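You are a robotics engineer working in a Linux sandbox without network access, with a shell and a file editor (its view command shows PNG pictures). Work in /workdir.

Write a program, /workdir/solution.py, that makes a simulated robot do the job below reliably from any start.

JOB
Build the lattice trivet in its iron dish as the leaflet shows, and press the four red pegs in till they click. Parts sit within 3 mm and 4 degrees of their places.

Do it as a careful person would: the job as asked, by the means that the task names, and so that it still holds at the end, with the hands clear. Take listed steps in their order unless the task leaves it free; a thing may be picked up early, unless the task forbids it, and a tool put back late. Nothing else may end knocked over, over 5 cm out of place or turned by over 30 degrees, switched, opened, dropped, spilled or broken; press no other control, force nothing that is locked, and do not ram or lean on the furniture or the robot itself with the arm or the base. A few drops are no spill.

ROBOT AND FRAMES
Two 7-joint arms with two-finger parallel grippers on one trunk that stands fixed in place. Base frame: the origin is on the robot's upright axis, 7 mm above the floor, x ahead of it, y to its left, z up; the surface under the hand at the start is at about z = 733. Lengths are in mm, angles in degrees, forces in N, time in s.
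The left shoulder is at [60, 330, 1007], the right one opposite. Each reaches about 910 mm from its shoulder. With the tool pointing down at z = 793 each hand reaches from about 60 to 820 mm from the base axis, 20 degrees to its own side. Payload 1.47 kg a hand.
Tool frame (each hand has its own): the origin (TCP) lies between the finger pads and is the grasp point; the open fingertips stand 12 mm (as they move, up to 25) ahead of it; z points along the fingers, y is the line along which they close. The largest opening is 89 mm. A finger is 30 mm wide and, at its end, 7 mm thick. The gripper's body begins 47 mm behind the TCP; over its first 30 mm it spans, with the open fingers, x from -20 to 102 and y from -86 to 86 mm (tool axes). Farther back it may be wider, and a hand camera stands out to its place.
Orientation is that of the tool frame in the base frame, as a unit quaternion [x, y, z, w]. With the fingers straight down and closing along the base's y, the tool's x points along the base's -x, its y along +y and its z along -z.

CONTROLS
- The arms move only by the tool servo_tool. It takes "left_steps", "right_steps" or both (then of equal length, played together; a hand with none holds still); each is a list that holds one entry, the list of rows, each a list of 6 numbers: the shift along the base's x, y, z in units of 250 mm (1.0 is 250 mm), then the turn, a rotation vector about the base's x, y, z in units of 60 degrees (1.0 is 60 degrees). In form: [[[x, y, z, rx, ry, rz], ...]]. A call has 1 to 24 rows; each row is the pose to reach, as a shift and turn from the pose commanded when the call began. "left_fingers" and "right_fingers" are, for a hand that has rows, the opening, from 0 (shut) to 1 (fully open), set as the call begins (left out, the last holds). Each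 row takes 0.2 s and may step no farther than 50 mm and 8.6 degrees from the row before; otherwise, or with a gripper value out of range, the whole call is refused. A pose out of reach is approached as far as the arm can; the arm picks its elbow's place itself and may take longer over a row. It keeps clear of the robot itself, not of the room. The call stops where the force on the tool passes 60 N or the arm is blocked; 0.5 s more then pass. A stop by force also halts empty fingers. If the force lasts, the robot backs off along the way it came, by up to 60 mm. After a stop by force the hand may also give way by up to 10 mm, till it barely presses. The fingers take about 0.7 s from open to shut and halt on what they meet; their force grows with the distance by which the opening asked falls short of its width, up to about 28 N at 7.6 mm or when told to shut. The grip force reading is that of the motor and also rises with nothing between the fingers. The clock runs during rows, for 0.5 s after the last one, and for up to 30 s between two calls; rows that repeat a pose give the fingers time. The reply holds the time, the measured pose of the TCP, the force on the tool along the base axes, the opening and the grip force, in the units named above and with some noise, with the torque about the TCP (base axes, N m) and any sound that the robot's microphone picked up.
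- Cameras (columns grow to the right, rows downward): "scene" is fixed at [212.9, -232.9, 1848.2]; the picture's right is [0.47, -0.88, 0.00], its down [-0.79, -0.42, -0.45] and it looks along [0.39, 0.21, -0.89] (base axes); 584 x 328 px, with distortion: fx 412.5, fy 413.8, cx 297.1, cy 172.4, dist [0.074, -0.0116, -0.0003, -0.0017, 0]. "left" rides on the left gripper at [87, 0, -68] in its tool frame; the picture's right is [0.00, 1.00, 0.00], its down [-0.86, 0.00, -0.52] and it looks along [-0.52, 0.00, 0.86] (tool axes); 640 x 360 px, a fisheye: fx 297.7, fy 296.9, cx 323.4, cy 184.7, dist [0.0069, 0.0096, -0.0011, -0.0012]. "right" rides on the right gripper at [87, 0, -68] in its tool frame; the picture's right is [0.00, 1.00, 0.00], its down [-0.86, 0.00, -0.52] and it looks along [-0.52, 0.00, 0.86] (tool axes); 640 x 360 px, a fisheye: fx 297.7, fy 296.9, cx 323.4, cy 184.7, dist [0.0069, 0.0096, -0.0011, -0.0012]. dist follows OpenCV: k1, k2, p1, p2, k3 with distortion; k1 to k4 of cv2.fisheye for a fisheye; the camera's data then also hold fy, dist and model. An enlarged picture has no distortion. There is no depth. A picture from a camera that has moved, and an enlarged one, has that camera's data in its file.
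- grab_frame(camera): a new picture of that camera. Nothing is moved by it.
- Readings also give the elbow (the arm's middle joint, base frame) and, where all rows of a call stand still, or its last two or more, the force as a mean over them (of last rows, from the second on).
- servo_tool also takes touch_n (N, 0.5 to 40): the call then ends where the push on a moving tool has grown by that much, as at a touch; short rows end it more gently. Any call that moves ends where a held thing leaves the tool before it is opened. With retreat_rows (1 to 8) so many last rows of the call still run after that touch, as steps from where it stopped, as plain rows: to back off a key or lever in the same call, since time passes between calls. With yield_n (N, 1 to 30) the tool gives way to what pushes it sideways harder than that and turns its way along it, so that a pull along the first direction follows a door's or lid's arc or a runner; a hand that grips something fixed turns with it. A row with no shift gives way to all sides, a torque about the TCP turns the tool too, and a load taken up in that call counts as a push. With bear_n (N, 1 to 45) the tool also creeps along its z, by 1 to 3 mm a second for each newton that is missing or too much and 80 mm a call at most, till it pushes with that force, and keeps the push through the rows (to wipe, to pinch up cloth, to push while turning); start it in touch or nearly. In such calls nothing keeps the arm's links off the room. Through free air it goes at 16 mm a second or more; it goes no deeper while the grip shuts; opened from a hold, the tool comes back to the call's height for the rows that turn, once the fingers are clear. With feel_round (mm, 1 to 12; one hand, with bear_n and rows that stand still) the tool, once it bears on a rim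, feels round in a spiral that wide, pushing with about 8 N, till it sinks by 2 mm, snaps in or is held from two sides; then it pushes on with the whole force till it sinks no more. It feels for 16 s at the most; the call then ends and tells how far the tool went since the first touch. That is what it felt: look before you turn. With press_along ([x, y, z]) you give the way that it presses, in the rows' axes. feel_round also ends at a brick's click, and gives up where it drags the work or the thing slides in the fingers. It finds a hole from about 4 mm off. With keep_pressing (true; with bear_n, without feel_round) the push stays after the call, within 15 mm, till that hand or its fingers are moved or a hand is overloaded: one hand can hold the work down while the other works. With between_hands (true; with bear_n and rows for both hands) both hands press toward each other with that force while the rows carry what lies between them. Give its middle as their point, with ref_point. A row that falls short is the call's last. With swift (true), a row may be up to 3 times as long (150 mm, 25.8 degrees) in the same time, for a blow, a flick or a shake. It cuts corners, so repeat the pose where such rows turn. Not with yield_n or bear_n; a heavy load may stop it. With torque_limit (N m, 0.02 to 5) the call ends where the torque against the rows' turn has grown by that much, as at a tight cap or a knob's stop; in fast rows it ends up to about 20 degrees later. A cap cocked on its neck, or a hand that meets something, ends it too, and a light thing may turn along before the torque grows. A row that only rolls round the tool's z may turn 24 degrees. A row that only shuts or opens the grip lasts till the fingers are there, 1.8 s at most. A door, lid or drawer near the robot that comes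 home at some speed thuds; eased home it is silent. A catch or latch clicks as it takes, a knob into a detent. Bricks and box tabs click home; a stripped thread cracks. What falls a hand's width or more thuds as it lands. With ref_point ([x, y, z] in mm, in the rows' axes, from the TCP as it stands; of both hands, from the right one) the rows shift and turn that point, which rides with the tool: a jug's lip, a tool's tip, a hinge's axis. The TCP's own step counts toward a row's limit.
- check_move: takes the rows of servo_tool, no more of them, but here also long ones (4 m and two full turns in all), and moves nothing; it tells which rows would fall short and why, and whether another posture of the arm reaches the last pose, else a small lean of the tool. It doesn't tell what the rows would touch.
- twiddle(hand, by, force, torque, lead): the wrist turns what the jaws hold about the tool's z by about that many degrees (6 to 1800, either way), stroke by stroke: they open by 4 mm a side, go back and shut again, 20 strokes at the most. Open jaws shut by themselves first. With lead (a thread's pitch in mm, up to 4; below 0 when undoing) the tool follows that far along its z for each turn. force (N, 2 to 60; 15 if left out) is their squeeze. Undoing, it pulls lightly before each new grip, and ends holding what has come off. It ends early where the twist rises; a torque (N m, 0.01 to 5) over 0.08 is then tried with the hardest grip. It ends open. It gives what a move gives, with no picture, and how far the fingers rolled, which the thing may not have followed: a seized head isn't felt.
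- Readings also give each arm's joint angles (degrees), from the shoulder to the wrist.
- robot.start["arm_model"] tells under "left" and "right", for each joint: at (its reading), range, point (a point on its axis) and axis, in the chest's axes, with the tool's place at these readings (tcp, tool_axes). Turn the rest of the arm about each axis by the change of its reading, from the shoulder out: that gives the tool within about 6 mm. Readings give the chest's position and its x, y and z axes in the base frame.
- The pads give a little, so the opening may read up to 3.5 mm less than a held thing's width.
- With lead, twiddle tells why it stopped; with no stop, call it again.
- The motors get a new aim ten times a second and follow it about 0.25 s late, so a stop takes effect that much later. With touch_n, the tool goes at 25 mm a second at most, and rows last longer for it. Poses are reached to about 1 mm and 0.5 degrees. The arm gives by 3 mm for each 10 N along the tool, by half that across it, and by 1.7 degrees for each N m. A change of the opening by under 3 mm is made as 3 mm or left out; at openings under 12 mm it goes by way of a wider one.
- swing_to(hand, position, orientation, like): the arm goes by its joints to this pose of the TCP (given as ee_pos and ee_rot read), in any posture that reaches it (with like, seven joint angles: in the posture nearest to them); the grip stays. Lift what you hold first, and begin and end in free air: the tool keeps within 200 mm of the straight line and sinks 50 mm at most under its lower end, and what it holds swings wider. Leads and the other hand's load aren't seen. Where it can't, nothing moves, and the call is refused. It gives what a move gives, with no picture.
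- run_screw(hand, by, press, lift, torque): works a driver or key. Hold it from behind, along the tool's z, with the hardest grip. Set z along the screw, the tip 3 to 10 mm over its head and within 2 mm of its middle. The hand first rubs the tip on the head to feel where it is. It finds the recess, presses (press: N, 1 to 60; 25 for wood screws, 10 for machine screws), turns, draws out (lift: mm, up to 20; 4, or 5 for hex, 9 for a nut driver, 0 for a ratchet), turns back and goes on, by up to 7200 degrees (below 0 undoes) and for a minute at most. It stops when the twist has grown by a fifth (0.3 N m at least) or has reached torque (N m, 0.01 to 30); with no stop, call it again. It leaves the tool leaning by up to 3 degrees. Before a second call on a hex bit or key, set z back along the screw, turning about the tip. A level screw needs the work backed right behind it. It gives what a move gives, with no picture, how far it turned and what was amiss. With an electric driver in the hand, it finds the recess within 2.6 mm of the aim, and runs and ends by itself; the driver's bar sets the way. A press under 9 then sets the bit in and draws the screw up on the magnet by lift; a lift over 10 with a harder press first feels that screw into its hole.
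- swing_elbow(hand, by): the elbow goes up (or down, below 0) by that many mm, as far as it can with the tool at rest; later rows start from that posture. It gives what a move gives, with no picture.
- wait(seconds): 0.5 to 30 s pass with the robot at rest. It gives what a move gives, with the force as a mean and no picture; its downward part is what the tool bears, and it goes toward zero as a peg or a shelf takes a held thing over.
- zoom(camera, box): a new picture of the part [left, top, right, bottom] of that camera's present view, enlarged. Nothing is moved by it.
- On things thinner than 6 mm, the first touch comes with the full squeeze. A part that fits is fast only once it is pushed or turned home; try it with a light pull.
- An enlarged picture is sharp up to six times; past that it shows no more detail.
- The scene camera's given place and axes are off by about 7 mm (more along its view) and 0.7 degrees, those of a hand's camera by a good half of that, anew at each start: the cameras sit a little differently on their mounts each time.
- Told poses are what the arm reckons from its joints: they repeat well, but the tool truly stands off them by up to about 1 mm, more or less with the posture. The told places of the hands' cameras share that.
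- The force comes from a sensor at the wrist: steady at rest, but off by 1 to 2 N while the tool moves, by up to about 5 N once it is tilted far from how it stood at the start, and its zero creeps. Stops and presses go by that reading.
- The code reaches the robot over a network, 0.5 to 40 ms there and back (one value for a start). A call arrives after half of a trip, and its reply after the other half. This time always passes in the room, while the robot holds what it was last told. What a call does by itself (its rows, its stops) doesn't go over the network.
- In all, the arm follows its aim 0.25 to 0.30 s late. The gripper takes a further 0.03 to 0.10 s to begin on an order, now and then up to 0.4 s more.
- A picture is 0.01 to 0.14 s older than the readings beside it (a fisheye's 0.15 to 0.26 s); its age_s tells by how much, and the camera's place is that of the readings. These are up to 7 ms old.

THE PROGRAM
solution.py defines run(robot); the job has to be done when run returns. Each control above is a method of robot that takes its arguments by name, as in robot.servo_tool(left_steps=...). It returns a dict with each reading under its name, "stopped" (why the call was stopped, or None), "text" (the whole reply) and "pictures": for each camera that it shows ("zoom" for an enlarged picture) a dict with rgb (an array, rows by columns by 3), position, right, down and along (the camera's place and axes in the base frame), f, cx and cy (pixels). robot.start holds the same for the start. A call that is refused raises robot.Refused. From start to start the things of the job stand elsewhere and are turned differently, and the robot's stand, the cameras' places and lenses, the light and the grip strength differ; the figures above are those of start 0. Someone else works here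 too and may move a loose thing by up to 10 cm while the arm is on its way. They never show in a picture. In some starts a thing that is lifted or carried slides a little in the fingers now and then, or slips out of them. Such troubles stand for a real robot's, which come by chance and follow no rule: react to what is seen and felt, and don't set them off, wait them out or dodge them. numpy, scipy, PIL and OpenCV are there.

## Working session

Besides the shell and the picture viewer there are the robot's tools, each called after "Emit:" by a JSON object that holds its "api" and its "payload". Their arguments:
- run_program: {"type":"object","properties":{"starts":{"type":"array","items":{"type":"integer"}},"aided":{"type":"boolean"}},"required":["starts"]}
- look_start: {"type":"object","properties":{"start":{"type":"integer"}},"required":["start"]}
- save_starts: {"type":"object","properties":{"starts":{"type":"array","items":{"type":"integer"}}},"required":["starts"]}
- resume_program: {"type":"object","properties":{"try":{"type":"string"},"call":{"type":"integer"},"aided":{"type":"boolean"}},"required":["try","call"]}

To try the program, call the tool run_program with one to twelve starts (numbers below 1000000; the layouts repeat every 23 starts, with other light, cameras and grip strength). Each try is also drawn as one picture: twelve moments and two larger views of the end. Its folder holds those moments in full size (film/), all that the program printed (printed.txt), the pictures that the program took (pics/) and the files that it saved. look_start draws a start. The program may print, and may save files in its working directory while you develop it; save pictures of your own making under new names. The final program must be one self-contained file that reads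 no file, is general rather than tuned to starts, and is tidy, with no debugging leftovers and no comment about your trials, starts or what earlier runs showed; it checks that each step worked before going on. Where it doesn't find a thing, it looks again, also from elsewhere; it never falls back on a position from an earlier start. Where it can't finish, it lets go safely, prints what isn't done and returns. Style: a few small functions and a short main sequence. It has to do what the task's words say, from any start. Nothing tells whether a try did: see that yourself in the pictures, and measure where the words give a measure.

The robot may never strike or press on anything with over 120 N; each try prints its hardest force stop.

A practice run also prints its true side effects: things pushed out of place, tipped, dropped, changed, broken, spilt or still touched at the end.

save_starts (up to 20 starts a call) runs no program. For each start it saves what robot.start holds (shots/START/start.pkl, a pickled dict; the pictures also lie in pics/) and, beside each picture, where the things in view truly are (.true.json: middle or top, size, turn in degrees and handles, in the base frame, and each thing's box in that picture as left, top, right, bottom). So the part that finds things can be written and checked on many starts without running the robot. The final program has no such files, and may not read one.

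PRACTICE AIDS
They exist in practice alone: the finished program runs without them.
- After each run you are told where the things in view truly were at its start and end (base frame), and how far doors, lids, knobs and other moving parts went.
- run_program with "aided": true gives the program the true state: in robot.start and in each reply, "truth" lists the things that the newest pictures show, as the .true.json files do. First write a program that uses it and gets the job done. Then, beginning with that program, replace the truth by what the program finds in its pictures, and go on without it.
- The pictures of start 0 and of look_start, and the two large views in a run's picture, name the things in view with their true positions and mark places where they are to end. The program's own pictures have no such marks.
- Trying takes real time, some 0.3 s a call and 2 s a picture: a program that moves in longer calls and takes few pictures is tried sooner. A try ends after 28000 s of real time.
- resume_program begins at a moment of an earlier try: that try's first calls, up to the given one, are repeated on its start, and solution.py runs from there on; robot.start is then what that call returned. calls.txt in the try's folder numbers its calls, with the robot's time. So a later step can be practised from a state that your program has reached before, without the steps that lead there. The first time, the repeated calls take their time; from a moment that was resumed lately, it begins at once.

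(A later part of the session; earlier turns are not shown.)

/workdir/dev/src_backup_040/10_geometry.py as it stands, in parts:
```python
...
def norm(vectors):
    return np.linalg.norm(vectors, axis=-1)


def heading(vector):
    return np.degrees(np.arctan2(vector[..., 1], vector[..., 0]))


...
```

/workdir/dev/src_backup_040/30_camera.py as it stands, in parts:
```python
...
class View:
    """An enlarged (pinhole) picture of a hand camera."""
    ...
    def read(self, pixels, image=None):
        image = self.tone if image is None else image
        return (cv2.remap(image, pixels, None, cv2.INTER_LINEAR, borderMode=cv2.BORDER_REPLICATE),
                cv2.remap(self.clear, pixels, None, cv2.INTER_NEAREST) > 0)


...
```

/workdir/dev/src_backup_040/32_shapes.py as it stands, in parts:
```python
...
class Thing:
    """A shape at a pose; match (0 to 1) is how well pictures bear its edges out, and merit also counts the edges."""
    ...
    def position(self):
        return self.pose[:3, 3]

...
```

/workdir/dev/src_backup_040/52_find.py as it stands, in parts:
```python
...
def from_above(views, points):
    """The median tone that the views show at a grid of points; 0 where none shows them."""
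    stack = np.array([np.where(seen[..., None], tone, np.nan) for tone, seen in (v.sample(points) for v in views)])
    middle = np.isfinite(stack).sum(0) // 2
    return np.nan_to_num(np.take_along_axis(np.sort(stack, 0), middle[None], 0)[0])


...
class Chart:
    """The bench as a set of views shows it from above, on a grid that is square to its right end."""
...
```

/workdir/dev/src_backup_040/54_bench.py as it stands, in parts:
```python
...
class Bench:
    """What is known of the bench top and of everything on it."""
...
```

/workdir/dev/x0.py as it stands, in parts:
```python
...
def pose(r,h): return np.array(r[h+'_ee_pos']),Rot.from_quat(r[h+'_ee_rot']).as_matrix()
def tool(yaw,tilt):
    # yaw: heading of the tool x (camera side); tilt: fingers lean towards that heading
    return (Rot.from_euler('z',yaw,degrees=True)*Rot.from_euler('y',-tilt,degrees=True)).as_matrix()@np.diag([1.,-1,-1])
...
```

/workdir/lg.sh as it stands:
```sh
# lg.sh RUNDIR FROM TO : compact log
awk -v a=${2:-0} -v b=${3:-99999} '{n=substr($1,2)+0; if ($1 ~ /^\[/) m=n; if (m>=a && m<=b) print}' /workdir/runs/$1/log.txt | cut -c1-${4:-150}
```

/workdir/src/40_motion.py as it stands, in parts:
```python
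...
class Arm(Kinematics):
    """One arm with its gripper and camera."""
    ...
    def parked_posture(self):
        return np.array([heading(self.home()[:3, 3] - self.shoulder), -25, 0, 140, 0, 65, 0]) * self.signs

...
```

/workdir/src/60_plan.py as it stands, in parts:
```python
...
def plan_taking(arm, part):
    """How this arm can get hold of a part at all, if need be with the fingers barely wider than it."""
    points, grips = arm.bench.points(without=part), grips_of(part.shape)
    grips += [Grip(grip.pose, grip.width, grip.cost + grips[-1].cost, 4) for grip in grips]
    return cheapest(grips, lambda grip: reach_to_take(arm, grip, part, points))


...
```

```bash
cd /workdir && bash lg.sh 045_start92 229 346 160 | grep -v "swing\|fingers'\|>> take" | sed "s/, 'press_along': \[0, 0, -1\]//"; tail -c 1500 runs/045_start92/printed.txt; ls runs/045_start92/film
```

```text
[229 t397]   fit 34 look_at_dish dish 7 m=0.64 [ 0.5 -0.1 -0.2  0.   0.   0. ] err [0.2 0.1 0.8 0.3]
[229 t397]   fit 35 look_at_dish long maple slat 6 m=0.74 [ 0.   0.1 -0.   0.  -0.  -0. ] err [ 0.1 -0.9  0.2  0.3]
[230 t399]     servo r {'touch_n': 4} [673.6 -96.6 813.9] F [-0.1  0.1  0.1] w 0.0  
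[231 t402]     servo r {'touch_n': 3} [674.1 -96.1 783.7] F [0.  0.1 1. ] w 0.0  the force on the tool change
[232 t404]     servo r {'bear_n': 6} [673.7 -96.3 783.7] F [-0.3  0.1  5.7] w 0.0  
[233 t406]     servo r  [673.  -97.2 830.1] F [ 0.2 -0.1 -0.3] w 0.0  
[233 t406] >> fetch [6]
[233 t406]   plan plan_direct left inf 1.5s 
[233 t406]   plan plan_direct right 13.1 1.2s (array([ 865., -319.,  771.]), array([ 0.54, -0.29, -0.79]), array([-31.,   0.,  31.]), 16.0)
[237 t414]   fit 36 look_at_part short walnut slat 1 m=0.72 [-0.4  0.2 -0.2 -0.   0.   0.1] err [-0.6 -0.6  0.1 -0. ]
[239 t416]     servo r {'touch_n': 4} [ 864.5 -319.2  801.3] F [ 1.  -1.4 -0.8] w 26.8  
[240 t418]     servo r {'touch_n': 4} [ 864.4 -319.3  771.3] F [ 1.  -1.5 -0.4] w 26.8  
[242 t421]     servo r  [ 863.9 -318.7  819.9] F [ 0.8 -1.5 -0.8] w 16.8  
[242 t421] >> put_in_place [6]
[247 t427]   fit 37 look_at_load short walnut slat 1 m=0.35 [-1.3  2.2  0.8 -0.1  0.3  0.4] err [-0.5  0.3  0.6  1.9]
[247 t427]   fit 38 look_at_load short walnut slat 1 m=0.41 [-4.4  1.9 -0.9 -0.  -1.3  0.2] err [-2.3  0.5  3.4  2. ]
[247 t427]   fit 39 look_at_load short walnut slat 1 m=0.36 [ 2.2  1.1 -0.  -0.1  6.3  0.2] err [-0.1  1.5  0.5  2.1]
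[247 t427]   fit 40 look_at_load short walnut slat 1 m=0.29 [-0.5  1.5  0.3 -0.  -2.2  0.3] err [3.1 1.3 7.3 2. ]
[247 t427]   fit 41 look_at_load short walnut slat 1 m=0.32 [ 1.5  1.2  1.8 -0.4 -0.8  0.4] err [-2.2  1.2 -3.7  1.7]
[247 t427]   fit 42 look_at_load short walnut slat 1 m=0.28 [-0.6  1.  -0.2 -0.  -0.9  0.1] err [-7.7  0.9 -5.1  2.2]
[247 t427]   fit 43 look_at_load short walnut slat 1 m=0.25 [-1.4  0.6 -2.  -0.  -1.2  0.2] err [ 2.1  2.2 12.   2. ]
[249 t428]   fit 44 look_at_dish dish 7 m=0.59 [-0.9 -0.3 -0.1 -0.2 -0.1 -0.1] err [-0.7 -0.2  0.8  0.1]
[249 t428]   fit 45 look_at_dish long maple slat 6 m=0.71 [ 0.  0. -0.  0. -0. -0.] err [-0.8 -1.1  0.3  0.1]
[250 t431]     servo r {'touch_n': 4} [634.8  46.2 808.6] F [ 0.3 -0.1 -1.7] w 16.8  
[251 t433]     servo r {'touch_n': 4} [634.4  46.3 799. ] F [-0.9 -0.2 -1.4] w 16.8  the force on the tool change
[252 t437]     servo r {'bear_n': 4, 'feel_round': 3} [633.8  44.9 786.8] F [-0.4 -0.6  0.4] w 16.4  it sank and bears again, or 
[253 t439]     servo r  [633.8  45.  831.8] F [ 0.  -0.8 -2.8] w 16.0  
[255 t440]   fit 46 look_at_load short walnut slat 1 m=0.84 [ 1.8 -1.4  1.7 -0.1 -2.4  0.2] err [-0.1 -0.1  1.1  0.1]
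[257 t441]   fit 47 look_at_dish dish 7 m=0.27 [ 0.7  0.   0.5 -0.3 -0.  -0.4] err [-1.  -0.1  1.5 -0.2]
[257 t441] TROUBLE the dish is no longer where it was
Setback: the dish is no longer where it was.
[257 t441] >> free_hands []
[259 t443] >> set_down []
[262 t451]     servo r {'touch_n': 3} [385.2 143.9 777.8] F [-0.8  1.2  0.8] w 16.0  
[264 t454]     servo r  [384.5 143.2 825.9] F [-0.6  0.8 -1.5] w 26.8  
[265 t457] >> survey []
[330 t540] stock z 733.49 wall -475.0 3.0 built [0, 1, 2, 3, 4, 5] 14s
[330 t540]       dish [667. -18. 734.] 96 [-0.  0.  1.] m=0.52 [-0.  -0.6  1.3  0.3]
[330 t540]       red peg [403. -16. 745.] 1 [-0.  0. -1.] m=0.88 [-0.1  0.3  1.6 51.7]
[330 t540]       red peg [574. 302. 745.] 0 [ 0.  0. -1.] m=0.83 [  0.3  -0.9   1.5 -58.4]
[330 t540]       red peg [759. 403. 745.] -1 [ 0.  0. -1.] m=0.82 [ 0.3 -0.9  1.4  8.4]
[330 t540]       red peg [781. 336. 745.] 0 [ 0.  0. -1.] m=0.80 [ 0.4 -0.8  1.3 30.1]
[330 t540]       short walnut slat [400. 169. 743.] 59 [ 0. -0.  1.] m=0.63 [ 0.4 -0.5  0.5 -0.4]
[330 t540]       peg block [700. 269. 752.] 95 [-0.  1. -0.] m=0.66 [ 0.3 -0.2  0.5  0.3]
[330 t540] >> fetch [6]
[330 t540]   plan plan_direct left 3.2 0.3s (array([387., 147., 764.]), array([ 0.,  0., -1.]), array([-26.,   0.,  21.]), 16.0)
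[330 t540]   plan plan_direct right 3.0 0.2s (array([387., 147., 764.]), array([ 0.,  0., -1.]), array([-26.,   0.,  21.]), 16.0)
[335 t577]   fit 48 look_at_part short walnut slat 1 m=0.91 [-0.1 -0.   0.   0.  -0.  -0.1] err [ 0.4 -0.6  0.5 -0.4]
[337 t580]     servo r {'touch_n': 4} [386.1 146.8 794.1] F [-0.4  0.   0.6] w 26.8  
[338 t582]     servo r {'touch_n': 4} [387.1 147.4 764.5] F [-0.1 -0.2  0.4] w 26.8  
[340 t585]     servo r  [386.9 146.7 814.3] F [-0.1  0.  -0.4] w 16.0  
[340 t585] >> put_in_place [6]
[343 t587]   fit 49 look_at_load short walnut slat 1 m=0.89 [ 0.7  0.4 -0.1 -0.  -0.4  0.2] err [-0.  -0.1  0.5  0.5]
[345 t588]   fit 50 look_at_dish dish 7 m=0.20 [ 0.6  0.  -0.   0.   0.1  0. ] err [ 0.6 -0.5  1.3  0.3]
[345 t588] TROUBLE the dish is no longer where it was
Setback: the dish is no longer where it was.
[345 t588] >> free_hands []
Not done: short walnut slat, red peg, red peg, red peg, red peg.

00_0s.png
01_36s.png
02_59s.png
03_125s.png
04_185s.png
05_257s.png
06_323s.png
07_446s.png
08_573s.png
09_793s.png
10_952s.png
11_1038s.png
```

View /workdir/runs/045_start92/film.png

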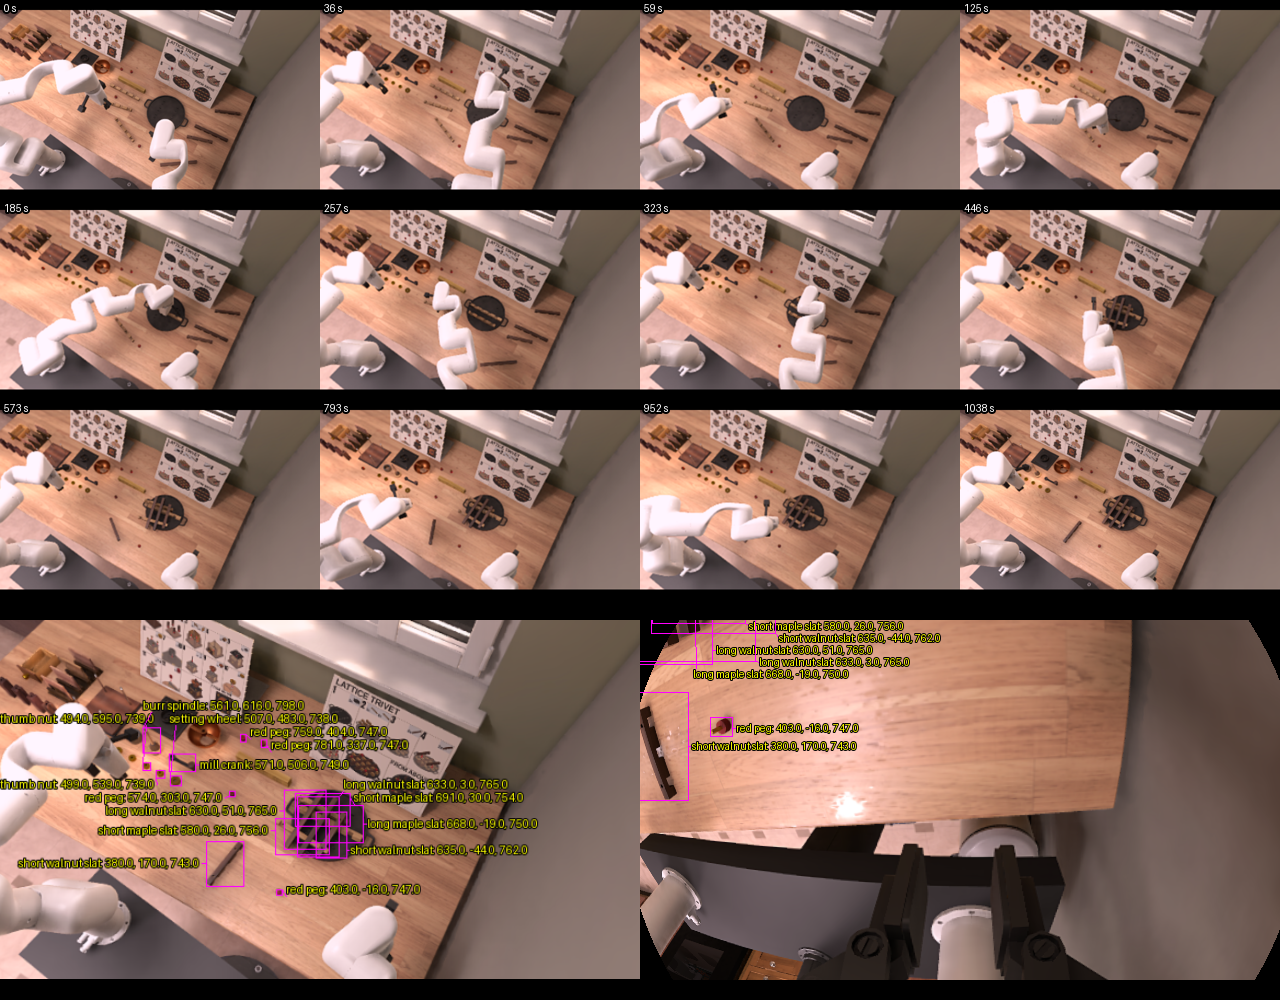

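```bash
cd /workdir && python - <<'EOF'
import cv2, numpy as np
ims=[cv2.resize(cv2.imread(f'runs/045_start92/fit{n:03d}.jpg'),(500,500)) for n in (45,47,50)]
cv2.imwrite('/tmp/a.png',np.hstack(ims))
EOF
head -c 1200 runs/045_start92/printed.txt; ls runs/045_start92/pics | head -5; ls runs/045_start92/pics | wc -l
```

```text
Not done: short walnut slat, red peg, red peg, red peg, red peg.

000_left.json
000_left.png
000_right.json
000_right.png
000_scene.json
292
```

View /tmp/a.png

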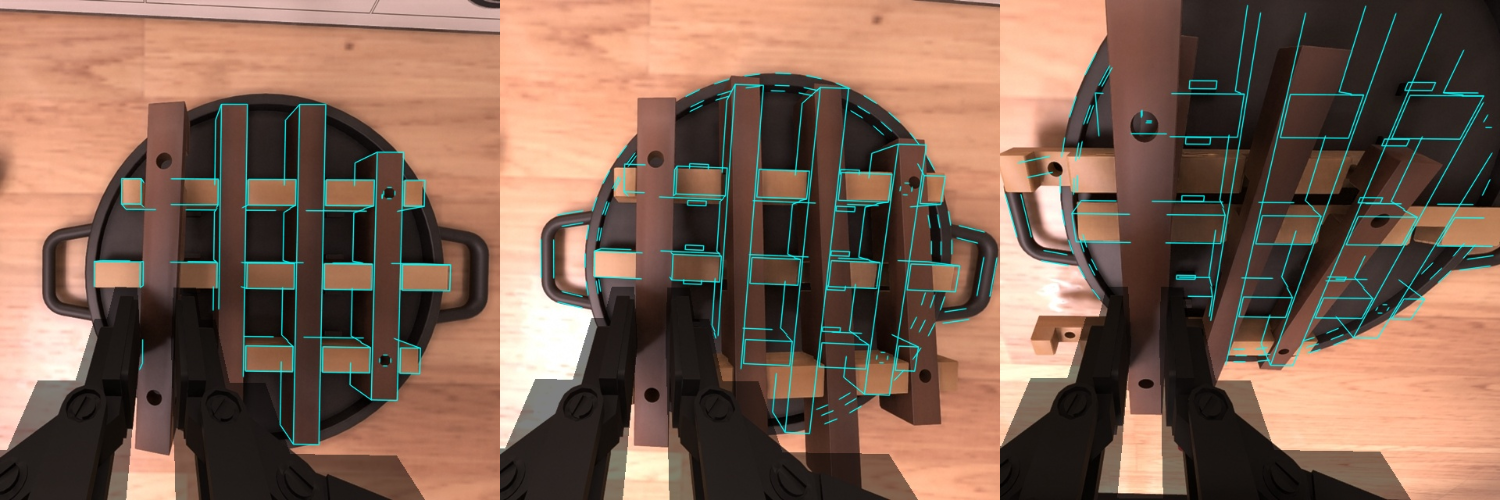

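```bash
cd /workdir && bash lg.sh 045_start115 309 320 160 | grep -v ">> take"; echo ...; bash lg.sh 045_start115 383 402 160 | grep -v "red peg\|>> take\|block\|dish"; echo ...; bash lg.sh 045_start115 464 472 160 | grep -v "red peg\|>> take\|block\|dish"; grep "look_at_part short walnut" runs/045_start115/log.txt | cut -c1-150; cat src/34_fit.py
```

```text
[309 t533]     servo r {'right_fingers': 40} [673.3 -99.2 828.8] F [ 0.  -1.2  0.1] w 40.0  
[310 t535]     swing r  [ 889.4 -366.3  820.3] F [ 0.3 -2.   0.2] w 40.0 [  8  70 -18  48  -7  31  81] 
[312 t536]   fit 37 look_at_part short walnut slat 1 m=0.59 [-0.5  0.3 -0.   0.   0.  -0. ] err [ 0.1 -0.7 -0.2  0.1]
[313 t537]     servo r {'right_fingers': 27} [ 889.6 -365.6  820.9] F [ 0.2 -1.8 -0.6] w 26.8  
[314 t539]     servo r {'touch_n': 4} [ 888.8 -365.8  801. ] F [ 0.1 -1.6 -0.1] w 26.8  
[315 t540]     servo r {'touch_n': 4} [ 888.7 -365.4  771.3] F [ 0.3 -1.7 -0.1] w 26.8  
[316 t542]     servo r {'right_fingers': 0} [ 888.7 -365.4  771. ] F [ 0.5 -1.6  0.5] w 18.7  
[317 t543]     servo r {'right_fingers': 30} [ 888.7 -365.4  771.1] F [ 0.2 -1.6 -0.1] w 29.6  
[317 t543] TROUBLE the right hand got no proper hold of the short walnut slat
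Setback: the right hand got no proper hold of the short walnut slat.
[317 t543] >> free_hands []
[320 t547]     servo r  [ 889.  -365.5  820.6] F [ 0.1 -1.7 -0.9] w 29.6  
...
[384 t628]     swing l  [ 680.1  383.9 1046.3] F [0.6 0.1 0.6] w 0.0 [ -3  10  -2 101   0  44   0] 
[386 t629] stock z 732.91 wall -490.0 5.0 built [0, 1, 2, 3, 4, 5] 62s
[386 t629]       short walnut slat [ 891. -341.  743.] 117 [0. 0. 1.] m=0.51 [-0.2 -0.5 -0.   0.5]
[386 t629] >> fetch [6]
[386 t629]   plan plan_direct left inf 1.9s 
[386 t629]   plan plan_direct right 12.9 1.5s (array([ 889., -365.,  771.]), array([ 0.54, -0.29, -0.79]), array([21.,  0., 31.]), 16.0)
[387 t660]     swing l  [379.4 494.9 963.5] F [ 0.1 -0.4  0.7] w 0.0 [-27 -21   0 139   0  62 -27] 
[388 t662]     servo r {'right_fingers': 40} [ 380.2 -338.4  963. ] F [ 0.1 -1.1 -0.4] w 40.0  
[389 t664]     swing r  [ 549.6 -270.1  928.7] F [ 0.  -1.3 -0.3] w 40.0 [ 30   1 -22 126  -8  45  43] 
[390 t666]     swing r  [ 719.2 -278.4  881.1] F [ 0.  -0.8 -0.4] w 40.0 [ 20  31 -15  97 -14  35  72] 
[391 t668]     swing r  [ 889.6 -364.9  821.8] F [ 0.  -1.6  0. ] w 40.0 [  9  70 -18  48  -7  32  82] 
[393 t669]   fit 38 look_at_part short walnut slat 1 m=0.69 [-0.7  0.1 -0.   0.   0.   0. ] err [-0.9 -0.4 -0.1  0.5]
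[394 t670]     servo r {'right_fingers': 27} [ 889.5 -364.8  821.7] F [ 0.1 -1.4 -0.3] w 26.8  
[395 t672]     servo r {'touch_n': 4} [ 888.5 -364.5  801.5] F [ 0.4 -1.6 -0.1] w 26.8  
[396 t674]     servo r {'touch_n': 4} [ 888.4 -364.5  771.3] F [ 0.3 -1.5 -0.2] w 26.8  
[397 t675]     servo r {'right_fingers': 0} [ 888.5 -364.4  772.7] F [ 0.4 -1.5  2.4] w 17.9  
[398 t677]     servo r  [ 888.4 -364.1  821.1] F [ 0.5 -1.4  0. ] w 0.0  the held thing left the tool
[398 t677] TROUBLE the short walnut slat slipped out of the right hand
Setback: the short walnut slat slipped out of the right hand.
[398 t677] >> free_hands []
[401 t681]     servo r  [ 888.2 -365.3  870.7] F [ 0.2 -1.3  0.1] w 0.0  
[402 t683]     swing r  [ 718.2 -279.   914.6] F [-0.1 -0.9 -0.5] w 0.0 [ 21  28 -15  96 -11  38  70] 
...
[465 t761]     swing l  [ 710.7  384.6 1045.7] F [0.3 0.2 0.6] w 0.0 [-2 16 -3 93  1 47 -1] 
[467 t762] stock z 732.95 wall -490.0 5.0 built [0, 1, 2, 3, 4, 5] 57s
[467 t762]       short walnut slat [613. -16. 766.] 95 [-0. -0.  1.] m=0.47 [-59.9  81.5  16.4 -90. ]
[467 t762] >> fetch [6]
[467 t762]   plan plan_direct left 4.9 0.8s (array([615., -41., 793.]), array([ 0.01, -0.04, -1.  ]), array([26.,  0., 26.]), 16.0)
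[467 t762]   plan plan_direct right 5.0 0.9s (array([615., -41., 793.]), array([ 0.01, -0.04, -1.  ]), array([-26.,   0.,  26.]), 16.0)
[468 t794]     servo l {'left_fingers': 40} [ 710.3  384.6 1045.9] F [0.5 0.4 0.6] w 40.0  
[469 t796]     swing l  [616.1 -39.8 844.3] F [ 0.1 -0.4  0.5] w 40.0 [ 30  45   4  72  -1  61 -51] 
[471 t797]   fit 39 look_at_part short walnut slat 1 m=0.28 [ 0.5  0.1 -0.   0.   0.   0.5] err [-59.4  81.6  16.3 -89.5]
[471 t797] TROUBLE the short walnut slat is no longer where it was
Setback: the short walnut slat is no longer where it was.
[471 t797] >> free_hands []
[285 t493]   fit 31 look_at_part short walnut slat 1 m=0.74 [-0.5  0.1 -0.1 -0.  -0.  -0.1] err [-0.3  0.1 -0.5 -0.5]
[312 t536]   fit 37 look_at_part short walnut slat 1 m=0.59 [-0.5  0.3 -0.   0.   0.  -0. ] err [ 0.1 -0.7 -0.2  0.1]
[393 t669]   fit 38 look_at_part short walnut slat 1 m=0.69 [-0.7  0.1 -0.   0.   0.   0. ] err [-0.9 -0.4 -0.1  0.5]
[471 t797]   fit 39 look_at_part short walnut slat 1 m=0.28 [ 0.5  0.1 -0.   0.   0.   0.5] err [-59.4  81.6  16.3 -89.5]
[543 t921]   fit 40 look_at_part short walnut slat 1 m=0.40 [ 0.4 -0.8 -0.1 -0.  -0.  -0.3] err [-8.3 85.4 16.8 89.9]
[613 t1039]   fit 41 look_at_part short walnut slat 1 m=0.30 [-0.1 -0.5  0.   0.  -0.  -0. ] err [-60.7  81.2  16.8  89.9]
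# ---------------------------------------------------------------- fitting shapes to pictures

def visible_edges(things, view, blockers):
    """The edges of the things, in the base frame, that nothing hides from the camera."""
    eye = view.pose[:3, 3]
    edges = np.concatenate([apply(t.pose, t.shape.edges(apply(inv(t.pose), eye))) for t in things])
    ends = view.project(edges)
    edges = edges[view.sample(edges)[1].all(1) & (norm(ends[:, 1] - ends[:, 0]) > 1.5)]
    middles = edges.mean(1)[:, None]
    rays = middles + (eye - middles) / norm(eye - middles)[..., None] * np.linspace(1, 10, 22)[:, None] ** 2
    hidden = [(thing.distance(rays) < -0.1).any(1) for thing in (*things, *blockers)]
    return edges[~np.any(hidden, 0)]


def edge_readings(edges, view, pivot, reach):
    """For each edge: how it shifts sideways as the thing moves, and the offsets (mm) and strengths of
    the steps in colour near it."""
    ends, middles = view.project(edges), edges.mean(1)
    across = (ends[:, 1] - ends[:, 0])[:, ::-1] * [1, -1]
    across /= norm(across)[:, None]
    pixel_size = norm(middles - view.pose[:3, 3]) / view.focal
    span = int(reach / np.median(pixel_size)) + 4
    along = np.linspace(ends[:, 0], ends[:, 1], 12, axis=1)[:, 1:-1]
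    pixels = (along[:, :, None] + np.arange(-span, span + 1)[:, None] * across[:, None, None]).astype(np.float32)
    tone, seen = view.read(pixels.reshape(-1, 2 * span + 1, 2))
    profile = tone.reshape(len(edges), 10, -1, 3).mean(1)
    steps = norm(ndimage.gaussian_filter1d(profile, 0.9, axis=1, order=1)) * 3
    low, mid, high = steps[:, :-2], steps[:, 1:-1], steps[:, 2:]
    peaks = mid * ((mid > low) & (mid >= high) & seen.reshape(len(edges), 10, -1).all(1)[:, 1:-1])
    places = np.arange(1 - span, span) + (0.5 * (high - low) / np.maximum(2 * mid - low - high, 1e-6)).clip(-1, 1)
    strongest = np.argsort(-peaks, 1)[:, :7]
    peaks, places = (np.take_along_axis(values, strongest, 1) for values in (peaks, places))
    nudged = [view.project(pivot + apply(from_twist(unit * 0.2), middles - pivot)) for unit in np.eye(6)]
    slopes = ((nudged - view.project(middles)) * across).sum(2).T * pixel_size[:, None] / 0.2
    return slopes, places * pixel_size[:, None], peaks ** 2 / (peaks ** 2 + 0.12 ** 2), np.hypot(0.3, 0.7 * pixel_size)


def agreement(readings, twists, slack):
    """For each trial twist and edge, how well the nearest step agrees and where that step lies."""
    slopes, places, strengths, blurs = readings
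    misses = (places - (twists @ slopes.T)[..., None]) / np.hypot(blurs, slack)[:, None]
    scores = strengths * np.exp(-0.5 * misses ** 2)
    return scores.max(2), places[np.arange(len(places)), scores.argmax(2)]


def best_twist(readings, doubt, spent, spread):
    """The small motion that lays the most edges on steps, having regard to the motion already spent."""
    slopes = readings[0]
    trials = np.random.default_rng(0).normal(size=(1200, 6)) * np.linspace(0, spread, 1200)[:, None] ** 0.5 * doubt
    trials = trials[np.argsort(-agreement(readings, trials, 1.2)[0].sum(1))[:24]]
    for slack in (1.2, 0.9, 0.6, 0.4, 0.2, 0, 0, 0):
        weights, places = agreement(readings, trials, slack)
        weighted = slopes.T * (weights / readings[3] ** 2)[:, None]
        pull = weighted @ places[..., None] - (spent / doubt ** 2)[:, None]
        trials = np.linalg.solve(weighted @ slopes + np.diag(doubt ** -2), pull)[..., 0]
    scores = agreement(readings, trials, 0)[0]
    best = np.argmax(scores.sum(1) - 0.25 * norm((trials + spent) / doubt) ** 2)
    return trials[best], scores[best]


def fit(things, views, doubt, axes=np.eye(4), blockers=()):
    """Moves things as one body until their edges lie on those in the views; returns the first of them.

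    doubt holds the likely error along and about each of the given axes.
    """
    doubt, spent = np.array(doubt, float), np.zeros(6)
    to_base = np.kron(np.eye(2), axes[:3, :3])
    lever = np.radians(norm(things[0].shape.points).max())
    for spread, reach in ((1.5, 2.5 * doubt[:3].max() + 1.5 * lever * doubt[3:].max()), (0.05, 3)):
        pivot = things[0].position
        in_sight = [(visible_edges(things, view, blockers), view) for view in views]
        in_sight = [(edges, view) for edges, view in in_sight if len(edges) > 4]
        if not in_sight:
            return Thing(things[0].shape, things[0].pose)
        slopes, *rest = map(np.concatenate, zip(*(edge_readings(*sight, pivot, reach) for sight in in_sight)))
        twist, scores = best_twist((slopes @ to_base, *rest), doubt, spent, spread)
        spent += twist
        motion = shift(*pivot) @ from_twist(to_base @ twist) @ shift(*-pivot)
        things = [Thing(t.shape, motion @ t.pose) for t in things]
    along = np.vstack([edges.mean(1) for edges, _ in in_sight]) @ things[0].pose[:3, 0]
    weakest = min(stretch.mean() for stretch in np.array_split(scores[along.argsort()], int(np.ptp(along) / 35) + 1))
    match = (scores.mean() + weakest) / 2
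    return Thing(things[0].shape, things[0].pose, match, match ** 2 * (scores - 0.35).sum() / len(in_sight))
```

```bash
cd /workdir && cat src/20_arm.py src/32_shapes.py; ls -d runs/030_* runs/037_* | tr '\n' ' '
```

```text
# ---------------------------------------------------------------- the robot's shape

FULL_OPENING = 89.0
FINGERS_DOWN = rot('x', 180)
UPPER_ARM = np.array([52.5, 0, 293.0])
FOREARM = np.array([-77.5, 0, 342.5])
WRIST = np.array([-76.0, 0, 246.8])
JOINT_RANGE = np.array([[-105, -65, -85, 30, -140, -30, -160], [105, 108, 85, 165, 140, 108, 160]])
# Balls (x, y, z, radius) that wrap the links after joints 3, 4, 5 and 6 of the right arm, and the hand.
LINK_BALLS = [np.array(balls, float) for balls in (
    [[0, 0, 170, 55], [52, 0, 293, 60], [52, -65, 293, 66]],
    [[-65, -55, 75, 62], [-77, 0, 165, 52]],
    [[0, -45, -90, 48], [0, -50, 0, 52], [0, 0, 0, 52]],
    [[-76, 0, 10, 50], [-76, 0, 75, 55]],
    [[0, 0, 5, 24], [0, 25, -60, 40], [0, -25, -60, 40], [0, 0, -110, 62], [96, 0, -87, 25], [58, 0, -112, 15]])]


def fingertip(opening):
    """How far the fingertips stand ahead of the TCP."""
    return np.sqrt(54.7 ** 2 - (opening / 2 - 8.7) ** 2) - 29.7


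def hand_boxes(opening, closed_to=None):
    """Boxes in the tool frame that wrap the hand while it closes from one opening to another."""
    closed_to = opening if closed_to is None else closed_to
    inner, outer, tip = closed_to / 2, opening / 2, fingertip(closed_to)
    boxes = [box((38, 117), 16, (-125, -69)), box((-60, 38), 56, (-200, -88)), box(24, 56, (-90, -47))]
    for side in (-1, 1):
        boxes += [box(16, (side * inner, side * (outer + 7)), (tip - 45, tip)),
                  box(9, (side * inner, side * (outer + 14)), (tip - 45, tip - 11)),
                  box(16, (side * inner, side * (outer + 22)), (-50, tip - 43)),
                  box(8, (side * inner, side * (0.72 * outer + 54)), (-75, tip - 57))]
    return boxes


def tool_down(position, camera_heading, lean=0.0):
    """Tool pose with the fingers down, leaning toward the side that the camera is on."""
    return shift(*position) @ rot('z', camera_heading) @ rot('y', -lean) @ FINGERS_DOWN


class Kinematics:
    """Joint geometry of one arm; the left arm mirrors the right."""

    def __init__(self, shoulder, mirrored):
        self.shoulder = shoulder
        self.signs = np.array([-1, 1, -1, 1, -1, 1, -1] if mirrored else [1] * 7)
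        self.link_balls = [balls * [1, self.signs[0], 1, 1] for balls in LINK_BALLS]

    def frames(self, joints):
        q = (np.atleast_2d(joints) * self.signs).T
        third = shift(*self.shoulder) @ rot('z', q[0]) @ rot('y', q[1]) @ rot('z', q[2])
        fourth = third @ shift(*UPPER_ARM) @ rot('y', q[3])
        fifth = fourth @ shift(*FOREARM) @ rot('z', q[4])
        sixth = fifth @ rot('y', q[5])
        return third, fourth, fifth, sixth, sixth @ shift(*WRIST) @ rot('z', q[6] + 180)

    def balls(self, joints, hand=True, held=None):
        """Centres (posture, ball, xyz) and radii of the balls that wrap the arm and what it holds."""
        load = [np.c_[apply(held.pose, held.shape.balls[:, :3]), held.shape.balls[:, 3]]] if held else []
        groups = self.link_balls[:4] + ([np.vstack([self.link_balls[4], *load])] if hand else [])
        centres = [balls[:, :3] @ frame[:, :3, :3].transpose(0, 2, 1) + frame[:, None, :3, 3]
                   for balls, frame in zip(groups, self.frames(joints))]
        return np.concatenate(centres, 1), np.vstack(groups)[:, 3]

    def postures(self, pose):
        """Joint angles that put the tool at a pose, for all settings of the last joint."""
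        q7 = np.repeat(np.arange(-160, 161, 1.5), 2)
        branch = np.resize([1, -1], len(q7))
        sixth = (pose @ rot('z', 180 - q7))[:, :3, :3]
        wrist = pose[:3, 3] - self.shoulder - sixth @ WRIST
        upper, fore = norm(UPPER_ARM), norm(FOREARM)
        bend = (norm(wrist) ** 2 - upper ** 2 - fore ** 2) / (2 * upper * fore)
        q4 = np.degrees(np.arccos(UPPER_ARM @ FOREARM / upper / fore) + np.arccos(bend.clip(-1, 1)))
        in_fourth = rot('y', -q4)[:, :3, :3] @ UPPER_ARM + FOREARM
        in_sixth = np.einsum('nji,nj->ni', sixth, wrist)
        rise = in_fourth[:, 2] / norm(in_sixth[:, ::2])
        q6 = branch * np.degrees(np.arccos(rise.clip(-1, 1))) - heading(in_sixth[:, [2, 0]])
        q5 = heading(in_fourth) - heading(np.einsum('nij,nj->ni', rot('y', q6)[:, :3, :3], in_sixth))
        third = sixth @ (rot('y', -q6) @ rot('z', -q5) @ rot('y', -q4))[:, :3, :3]
        q2 = np.degrees(np.arccos(third[:, 2, 2].clip(-1, 1)))
        q = np.c_[heading(third[:, :, 2]), q2, heading(third[:, 2] * [-1, 1, 1]), q4, q5, q6, q7]
        q = q[(abs(bend) < 1) & (abs(rise) < 1)]
        q = np.r_[q, q * [1, -1, 1, 1, 1, 1, 1] + [180, 0, 180, 0, 0, 0, 0]]
        q = (q * self.signs + 180) % 360 - 180
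        return q[((q >= JOINT_RANGE[0]) & (q <= JOINT_RANGE[1])).all(1)]


# ---------------------------------------------------------------- the parts of the kit

SLAT_WIDTH, SLAT_HEIGHT, HOLE_RADIUS = 16.0, 20.0, 3.4
MAPLE_ROWS = (-52.0, 0.0, 52.0)
WALNUT_ROWS = (-72.0, -24.0, 24.0, 72.0)
DISH_FLOOR, DISH_RIM = 7.0, 13.0
LATTICE_TOP = DISH_FLOOR + SLAT_HEIGHT
HEAD_RADIUS, HEAD_HEIGHT, STEM_RADIUS, STEM_LENGTH = 9.0, 11.0, 3.0, 18.5


def chain(points, longest=22.0):
    """Short edges (edge, end, xyz) along a polyline."""
    runs = [np.linspace(a, b, int(norm(np.subtract(b, a)) // longest) + 2) for a, b in zip(points[:-1], points[1:])]
    return np.concatenate([np.stack([run[:-1], run[1:]], 1) for run in runs])


def circle(radius, z, count, x=0.0):
    """Edges tangent to a level circle."""
    half = 0.5 * np.pi * radius / count
    return np.array([apply(shift(x, 0, z) @ turn, [(radius, -half, 0), (radius, half, 0)])
                     for turn in rot('z', np.arange(count) * 360 / count)])


def prism(profile, half_width):
    """Edges of a closed (x, z) outline drawn out along y."""
    faces = [chain([(x, y, z) for x, z in profile + profile[:1]]) for y in (-half_width, half_width)]
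    return np.concatenate(faces + [chain([(x, -half_width, z), (x, half_width, z)]) for x, z in profile])


def fill(bounds, step=4.0):
    """Points that fill a box."""
    axes = [np.linspace(low, high, int((high - low) / step) + 2) for low, high in bounds.T]
    return np.stack(np.meshgrid(*axes), -1).reshape(-1, 3)


class Shape:
    """A rigid thing: the edges that show in pictures, the boxes that make up its body, and the ways it can lie."""
    view_angle = 35

    def __init__(self, name, lines, boxes, rests=(np.eye(4),)):
        self.name, self.lines, self.boxes, self.rests = name, lines, boxes, rests
        self.points = np.vstack([fill(bounds) for bounds in boxes])

    def edges(self, eye):
        return self.lines

    def distance(self, points):
        return np.min([box_distance(bounds, points) for bounds in self.boxes], 0)


class Slat(Shape):
    """Origin in the middle, x along it and z up as built: maple has its notches up, walnut down."""

    def __init__(self, name, length, holes=False):
        self.length, self.maple = length, 'maple' in name
        notches, up = (WALNUT_ROWS, 10) if self.maple else (MAPLE_ROWS, -10)
        end = length / 2
        cuts = [(x + dx, z) for x in notches for dx, z in ((-9.3, up), (-8.4, 0), (8.4, 0), (9.3, up))]
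        lines = [prism([(end, up), (end, -up), (-end, -up), (-end, up)] + cuts, SLAT_WIDTH / 2)]
        self.holes = (notches[0], notches[-1]) if holes else ()
        lines += [circle(HOLE_RADIUS, z, 4, x) for x in self.holes for z in (0, -up)]
        teeth = np.reshape([-end] + [x for x, z in cuts if z] + [end], (-1, 2))
        boxes = [box(end, SLAT_WIDTH / 2, (0, -up))] + [box(x, SLAT_WIDTH / 2, SLAT_HEIGHT / 2) for x in teeth]
        rests = [shift(z=(SLAT_WIDTH if roll % 180 else SLAT_HEIGHT) / 2) @ rot('x', roll)
                 for roll in (0, 90, 180, 270)]
        super().__init__(name, np.concatenate(lines), boxes, rests)
        self.balls = np.array([(x, 0, 0, 16) for x in np.linspace(8 - end, end - 8, 7)])
        self.top = SLAT_HEIGHT / 2

    def distance(self, points):
        in_holes = [HOLE_RADIUS - norm(points[..., :2] - [x, 0]) for x in self.holes]
        return np.max([super().distance(points), *in_holes], 0)


class Peg(Shape):
    """Origin under the head, z from the tip toward the head."""
    view_angle = 16

    def __init__(self):
        bevel = HEAD_HEIGHT - 1
        lines = [circle(HEAD_RADIUS, z, 14) for z in (0, bevel)] + [circle(1.8, -STEM_LENGTH, 5)]
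        super().__init__('red peg', np.concatenate(lines), [box(8, 8, (0, HEAD_HEIGHT)), box(3, 3, (-STEM_LENGTH, 0))])
        self.rounds = ((HEAD_RADIUS, 0, bevel), (STEM_RADIUS, 2 - STEM_LENGTH, 0))
        self.balls = np.array([(0, 0, 0, 16.0)])
        self.top = HEAD_HEIGHT
        lying = shift(-HEAD_HEIGHT / 2, 0, HEAD_RADIUS) @ rot('y', 90)
        self.rests = [shift(z=HEAD_HEIGHT) @ rot('x', 180), lying, lying @ rot('z', 180), shift(z=STEM_LENGTH)]

    def edges(self, eye):
        sides = [chain(apply(rot('z', heading(eye) + side), [(radius, 0, low), (radius, 0, high)]), 6)
                 for radius, low, high in self.rounds for side in (-90, 90)]
        return np.concatenate([self.lines] + sides)

    def distance(self, points):
        out, z = norm(points[..., :2]), points[..., 2]
        return np.min([np.max([out - radius, low - z, z - high], 0) for radius, low, high in self.rounds], 0)


class Dish(Shape):
    """Origin under the middle, x through the handles."""

    def __init__(self):
        lines = [circle(120.1, DISH_RIM, 40), circle(113.2, DISH_RIM, 40), circle(112.9, DISH_FLOOR, 40)]
        for x, y, side in itertools.product((-48, 48), MAPLE_ROWS, (-1, 1)):
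            lug = [(-6, 10), (6, 10), (6, 13), (-6, 13), (-6, 10)]
            lines.append(chain([(x + dx, y + side * dy, 12) for dx, dy in lug]))
        handle = [((122, 32.7), (139, 29.3)), ((122, 24.8), (136, 22)),
                  ((141.5, 0), (141.5, 13)), ((150, 0), (150, 13))]
        for edge, mirror in itertools.product(handle, itertools.product((-1, 1), (-1, 1), (1,))):
            lines.append(chain([(x, y, 12) for x, y in edge], 7) * mirror)
        super().__init__('dish', np.concatenate(lines), [box(80, 80, (0, DISH_FLOOR))])
        rim = [circle(radius, DISH_RIM, 180)[:, 0] for radius in (113, 120)]
        handles = [fill(box((side * 120, side * 152), 33, (16, 17))) for side in (-1, 1)]
        floor = [circle(radius, DISH_FLOOR, radius)[:, 0] for radius in range(4, 113, 6)]
        self.points = np.vstack([self.lines.reshape(-1, 3)] + rim + handles + floor)


LONG_MAPLE, SHORT_MAPLE = Slat('long maple slat', 221), Slat('short maple slat', 187, holes=True)
LONG_WALNUT, SHORT_WALNUT = Slat('long walnut slat', 212), Slat('short walnut slat', 154, holes=True)
PEG, DISH = Peg(), Dish()
BLOCK = Shape('peg block', prism([(100, 11), (100, -11), (-100, -11), (-100, 11)], 18), [box(100, 18, 11)],
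              [shift(z=11), shift(z=18) @ rot('x', 90)])

# The leaflet's steps in their order: each part and its place in the dish.
LEAFLET = (
    [(shape, shift(0, y, DISH_FLOOR + 10)) for shape, y in ((LONG_MAPLE, 0), (SHORT_MAPLE, 52), (SHORT_MAPLE, -52))]
    + [(shape, shift(x, 0, DISH_FLOOR + 10) @ rot('z', 90))
       for shape, x in ((LONG_WALNUT, -24), (LONG_WALNUT, 24), (SHORT_WALNUT, -72), (SHORT_WALNUT, 72))]
    + [(PEG, shift(x, y, LATTICE_TOP)) for y in (52, -52) for x in (-72, 72)])


@dataclass(eq=False)
class Thing:
    """A shape at a pose; match (0 to 1) is how well pictures bear its edges out, and merit also counts the edges."""
    shape: Shape
    pose: np.ndarray
    match: float = 0.0
    merit: float = 0.0

    @property
    def position(self):
        return self.pose[:3, 3]

    def points(self):
        return apply(self.pose, self.shape.points)

    def distance(self, points):
        return self.shape.distance(apply(inv(self.pose), points))

    def cuts_into(self, others):
        return any((other.distance(self.points()) < -2).mean() > 0.03 for other in others)

    def gap(self, other):
        return cKDTree(self.points()).query(other.points(), distance_upper_bound=10)[0].min()


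runs/030_start49 runs/030_start50 runs/030_start52 runs/030_start53 runs/030_start54 runs/030_start55 runs/037_start56 runs/037_start57 runs/037_start69 runs/037_start70 runs/037_start71 runs/037_start72 runs/037_start73 runs/037_start74 
```

```bash
cd /workdir && cat > dev/mk.py <<'EOF'
import sys, glob, re, pickle
sys.path.insert(0, '/workdir')
import numpy as np, types
S = types.ModuleType('S'); sys.modules['S'] = S
exec(''.join(open(f).read() for f in sorted(glob.glob('/workdir/src/*.py'))), S.__dict__)
SH = {x.name: x for x in (S.LONG_MAPLE, S.SHORT_MAPLE, S.LONG_WALNUT, S.SHORT_WALNUT, S.PEG, S.DISH, S.BLOCK)}
RUNS = {0: '037_start69', 1: '037_start70', 2: '037_start71', 3: '037_start72', 4: '037_start73', 5: '037_start74', 6: '030_start52', 7: '030_start53', 8: '030_start54', 9: '030_start55', 10: '037_start56', 11: '037_start57'}
def th(t): return S.Thing(SH[t[0]], np.array(t[1]), t[2])
def load(run, n=None):
    n = n or min(int(re.findall(r'state(\d+)', f)[0]) for f in glob.glob(f'/workdir/runs/{run}/state*'))
    R = eval(open(f'/workdir/runs/{run}/state{n}.txt').read())
    b = S.Bench(); b.z, b.z_doubt, b.wall, b.built = R['z'], 0.3, np.array(R['wall']), R['built']
    b.fixtures = S.cKDTree(np.array(R['fix'], float)); b.dish = th(R['dish']); b.loose = [th(t) for t in R['loose']]
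    rb = types.SimpleNamespace(start=pickle.load(open('/workdir/shots/0/start.pkl', 'rb')))
    arms = [S.Arm(rb, n, b) for n in ('left', 'right')]
    arms[0].other, arms[1].other = arms[1], arms[0]
    for a in arms: a.joints = a.parked_posture()
    return b, arms
EOF
cat > dev/t_skew.py <<'EOF'
from mk import *
import multiprocessing as mp
def job(L):
    b, arms = load(RUNS[L]); out = []
    for p in b.loose:
        if 'slat' not in p.shape.name: continue
        r = min(S.plan_taking(a, p) for a in arms)
        skew = np.degrees(np.arcsin(abs(r.tool[2, 1]))) if r else -1
        if skew > 1 or r.cost > 3.5: out.append(f'{p.shape.name} {p.position[:2].round()} {S.heading(p.pose[:3,0]) % 180:.0f} d={S.norm(p.position[:2]-r.arm.shoulder[:2]):.0f} cost {r.cost:.1f} skew {skew:.0f}')
    return L, out
for L, o in mp.Pool(4).map(job, range(12)): print(L, o)
EOF
cd dev && nproc && OMP_NUM_THREADS=1 python t_skew.py
```

```text
2
0 ['short walnut slat [ 889. -340.] 117 d=829 cost 11.4 skew 24']
1 []
2 []
3 []
4 []
5 []
6 []
7 []
8 ['long walnut slat [ 812. -321.] 33 d=752 cost 3.8 skew 0']
9 []
10 []
11 []
```

```bash
cd /workdir && ls runs/045_start115/*.pkl runs/045_start119/*.pkl; cat dev/t_rv.py | head -30; bash lg.sh 045_start119 152 161 150; bash lg.sh 045_start96 206 216 150 | grep "plan\|fit\|fingers': 0"; sed -n '/^class View/,/def project/p' src/30_camera.py
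```

```text
runs/045_start115/survey2.pkl
runs/045_start115/survey3.pkl
runs/045_start115/survey4.pkl
runs/045_start115/survey5.pkl
runs/045_start115/survey6.pkl
runs/045_start115/survey7.pkl
runs/045_start119/survey2.pkl
runs/045_start119/survey3.pkl
runs/045_start119/survey4.pkl
runs/045_start119/survey5.pkl
runs/045_start119/survey6.pkl
runs/045_start119/survey7.pkl
src=open('/workdir/dev/t_rand.py').read().replace("do(b,arms,step,s)","show(b)")
ims=[]
def show(b):
    t=b.loose[-1];im=np.zeros((360,360,3),np.uint8)
    for P,c in ((b.points(without=t),0),(t.points(),1)):
        q=P-[*t.position[:2],b.z]
        for x,y,z in q[np.argsort(q[:,2])]: cv2.circle(im,(int(180-y*2.5),int(180-x*2.5)),2,(255,0,0) if c else (0,int(min(255,40+z*7)),int(min(255,z*2))),-1)
    ims.append(im)
exec(src);tile(ims,'/workdir/pics/o.png',4)
[152 t279]     servo r {'bear_n': 6, 'press_along': [0, 0, -1]} [ 736.2 -112.8  798.3] F [-0.8 -0.2  6.1] w 0.0  
[153 t280]     servo r  [ 735.1 -113.3  843.2] F [ 0.  -0.2 -0.2] w 0.0  
[153 t280] >> fetch [3]
[153 t280]   plan plan_direct left inf 1.1s 
[153 t280]   plan plan_direct left 9.2 0.9s (array([ 389., -346.,  788.]), array([-0.32, -0.43, -0.85]), array([21.,  0., 31.]), 16.0)
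[153 t280]   plan plan_direct right 3.3 0.1s (array([ 736., -405.,  779.]), array([-0.,  0., -1.]), array([26.,  0., 21.]), 16.0)
[153 t280]   plan plan_direct right 3.0 0.1s (array([ 432., -326.,  779.]), array([ 0., -0., -1.]), array([26.,  0., 21.]), 16.0)
[153 t280] >> take []
[154 t284]     servo r {'right_fingers': 40} [ 735.3 -113.3  843.6] F [ 0.  -0.3 -0.1] w 40.0  
[155 t287]     swing r  [ 431.7 -325.7  828.8] F [-0.1 -0.1  0. ] w 40.0 [  6  -5  -6 148  -1  36 -32] 
[157 t288]   fit 18 look_at_part long walnut slat 1 m=0.77 [ 0.  -0.1  0.1 -0.   0.   0. ] err [-0.6 -0.  -0.3  0.4]
[158 t289]     servo r {'right_fingers': 27} [ 432.1 -325.5  828.7] F [ 0.  -0.2 -0.1] w 26.8  
[159 t291]     servo r {'touch_n': 4} [ 432.3 -325.8  808.6] F [-0.3 -0.1  0.1] w 26.8  
[160 t293]     servo r {'touch_n': 4} [ 432.3 -325.5  781.8] F [ 0.  -0.3  0.1] w 26.8  the force on the tool change
[160 t293] TROUBLE the fingers met something above the long walnut slat
Setback: the fingers met something above the long walnut slat.
[160 t293] >> free_hands []
[206 t376]   plan plan_direct left inf 0.5s 
[206 t376]   plan plan_direct left inf 0.5s 
[206 t376]   plan plan_direct right 4.9 0.8s (array([ 839., -340.,  783.]), array([ 0.36, -0.34, -0.87]), array([-31.,   0.,  26.]), 16.0)
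[206 t376]   plan plan_direct right 3.2 0.3s (array([ 625., -409.,  778.]), array([ 0., -0., -1.]), array([26.,  0., 21.]), 16.0)
[210 t382]   fit 30 look_at_part short walnut slat 1 m=0.88 [ 0.2  0.9 -0.1 -0.  -0.   0.1] err [ 0.7  1.1 -0.7 -0.1]
[214 t388]     servo r {'right_fingers': 0} [ 624.7 -408.1  778.8] F [ 0.3 -0.6  0.3] w 0.0  
class View:
    """An enlarged (pinhole) picture of a hand camera."""

    def __init__(self, picture, hand, mount, mount_error, opening):
        self.hand, self.rgb, self.opening = hand, picture['rgb'], opening
        self.focal, self.centre = picture['f'], np.array([picture['cx'], picture['cy']])
        self.told = camera_pose(picture)
        self.tool = self.told @ inv(mount)
        self.pose = self.told @ mount_error
        self.tone = np.log(self.rgb.astype(np.float32) + 12)
        self.mask_hand(7 if np.allclose(mount_error, np.eye(4)) else 1)

    def project(self, points):
```

```bash
cd /workdir && cat >> dev/mk.py <<'EOF'
def survey(path):
    D = pickle.load(open(path, 'rb')); views = []
    for d in D['views']:
        v = S.View.__new__(S.View); v.__dict__.update(d); v.tone = np.log(v.rgb.astype(np.float32) + 12); views.append(v)
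    return D, views
EOF
cd dev && cat > t_ch.py <<'EOF'
from mk import *
import cv2
S.NEAR_X, S.FAR_X = 140, 1120
ims=[]
for p in ('045_start119/survey3', '045_start115/survey4'):
    D, views = survey(f'/workdir/runs/{p}.pkl')
    c = S.Chart(views, D['wall'], D['z'])
    im = (np.exp(S.from_above(views, c.floor + [0,0,10])) - 12).clip(0, 255).astype(np.uint8)
    im[~c.open] //= 2
    for x in (240, 300, 1020): im[abs(c.floor[...,0]-x)<1] = (0,255,255)
    ims.append(im[::-1, ::-1, ::-1])
cv2.imwrite('/tmp/a.png', np.hstack(ims))
EOF
python t_ch.py
```

```text
(no output)
```

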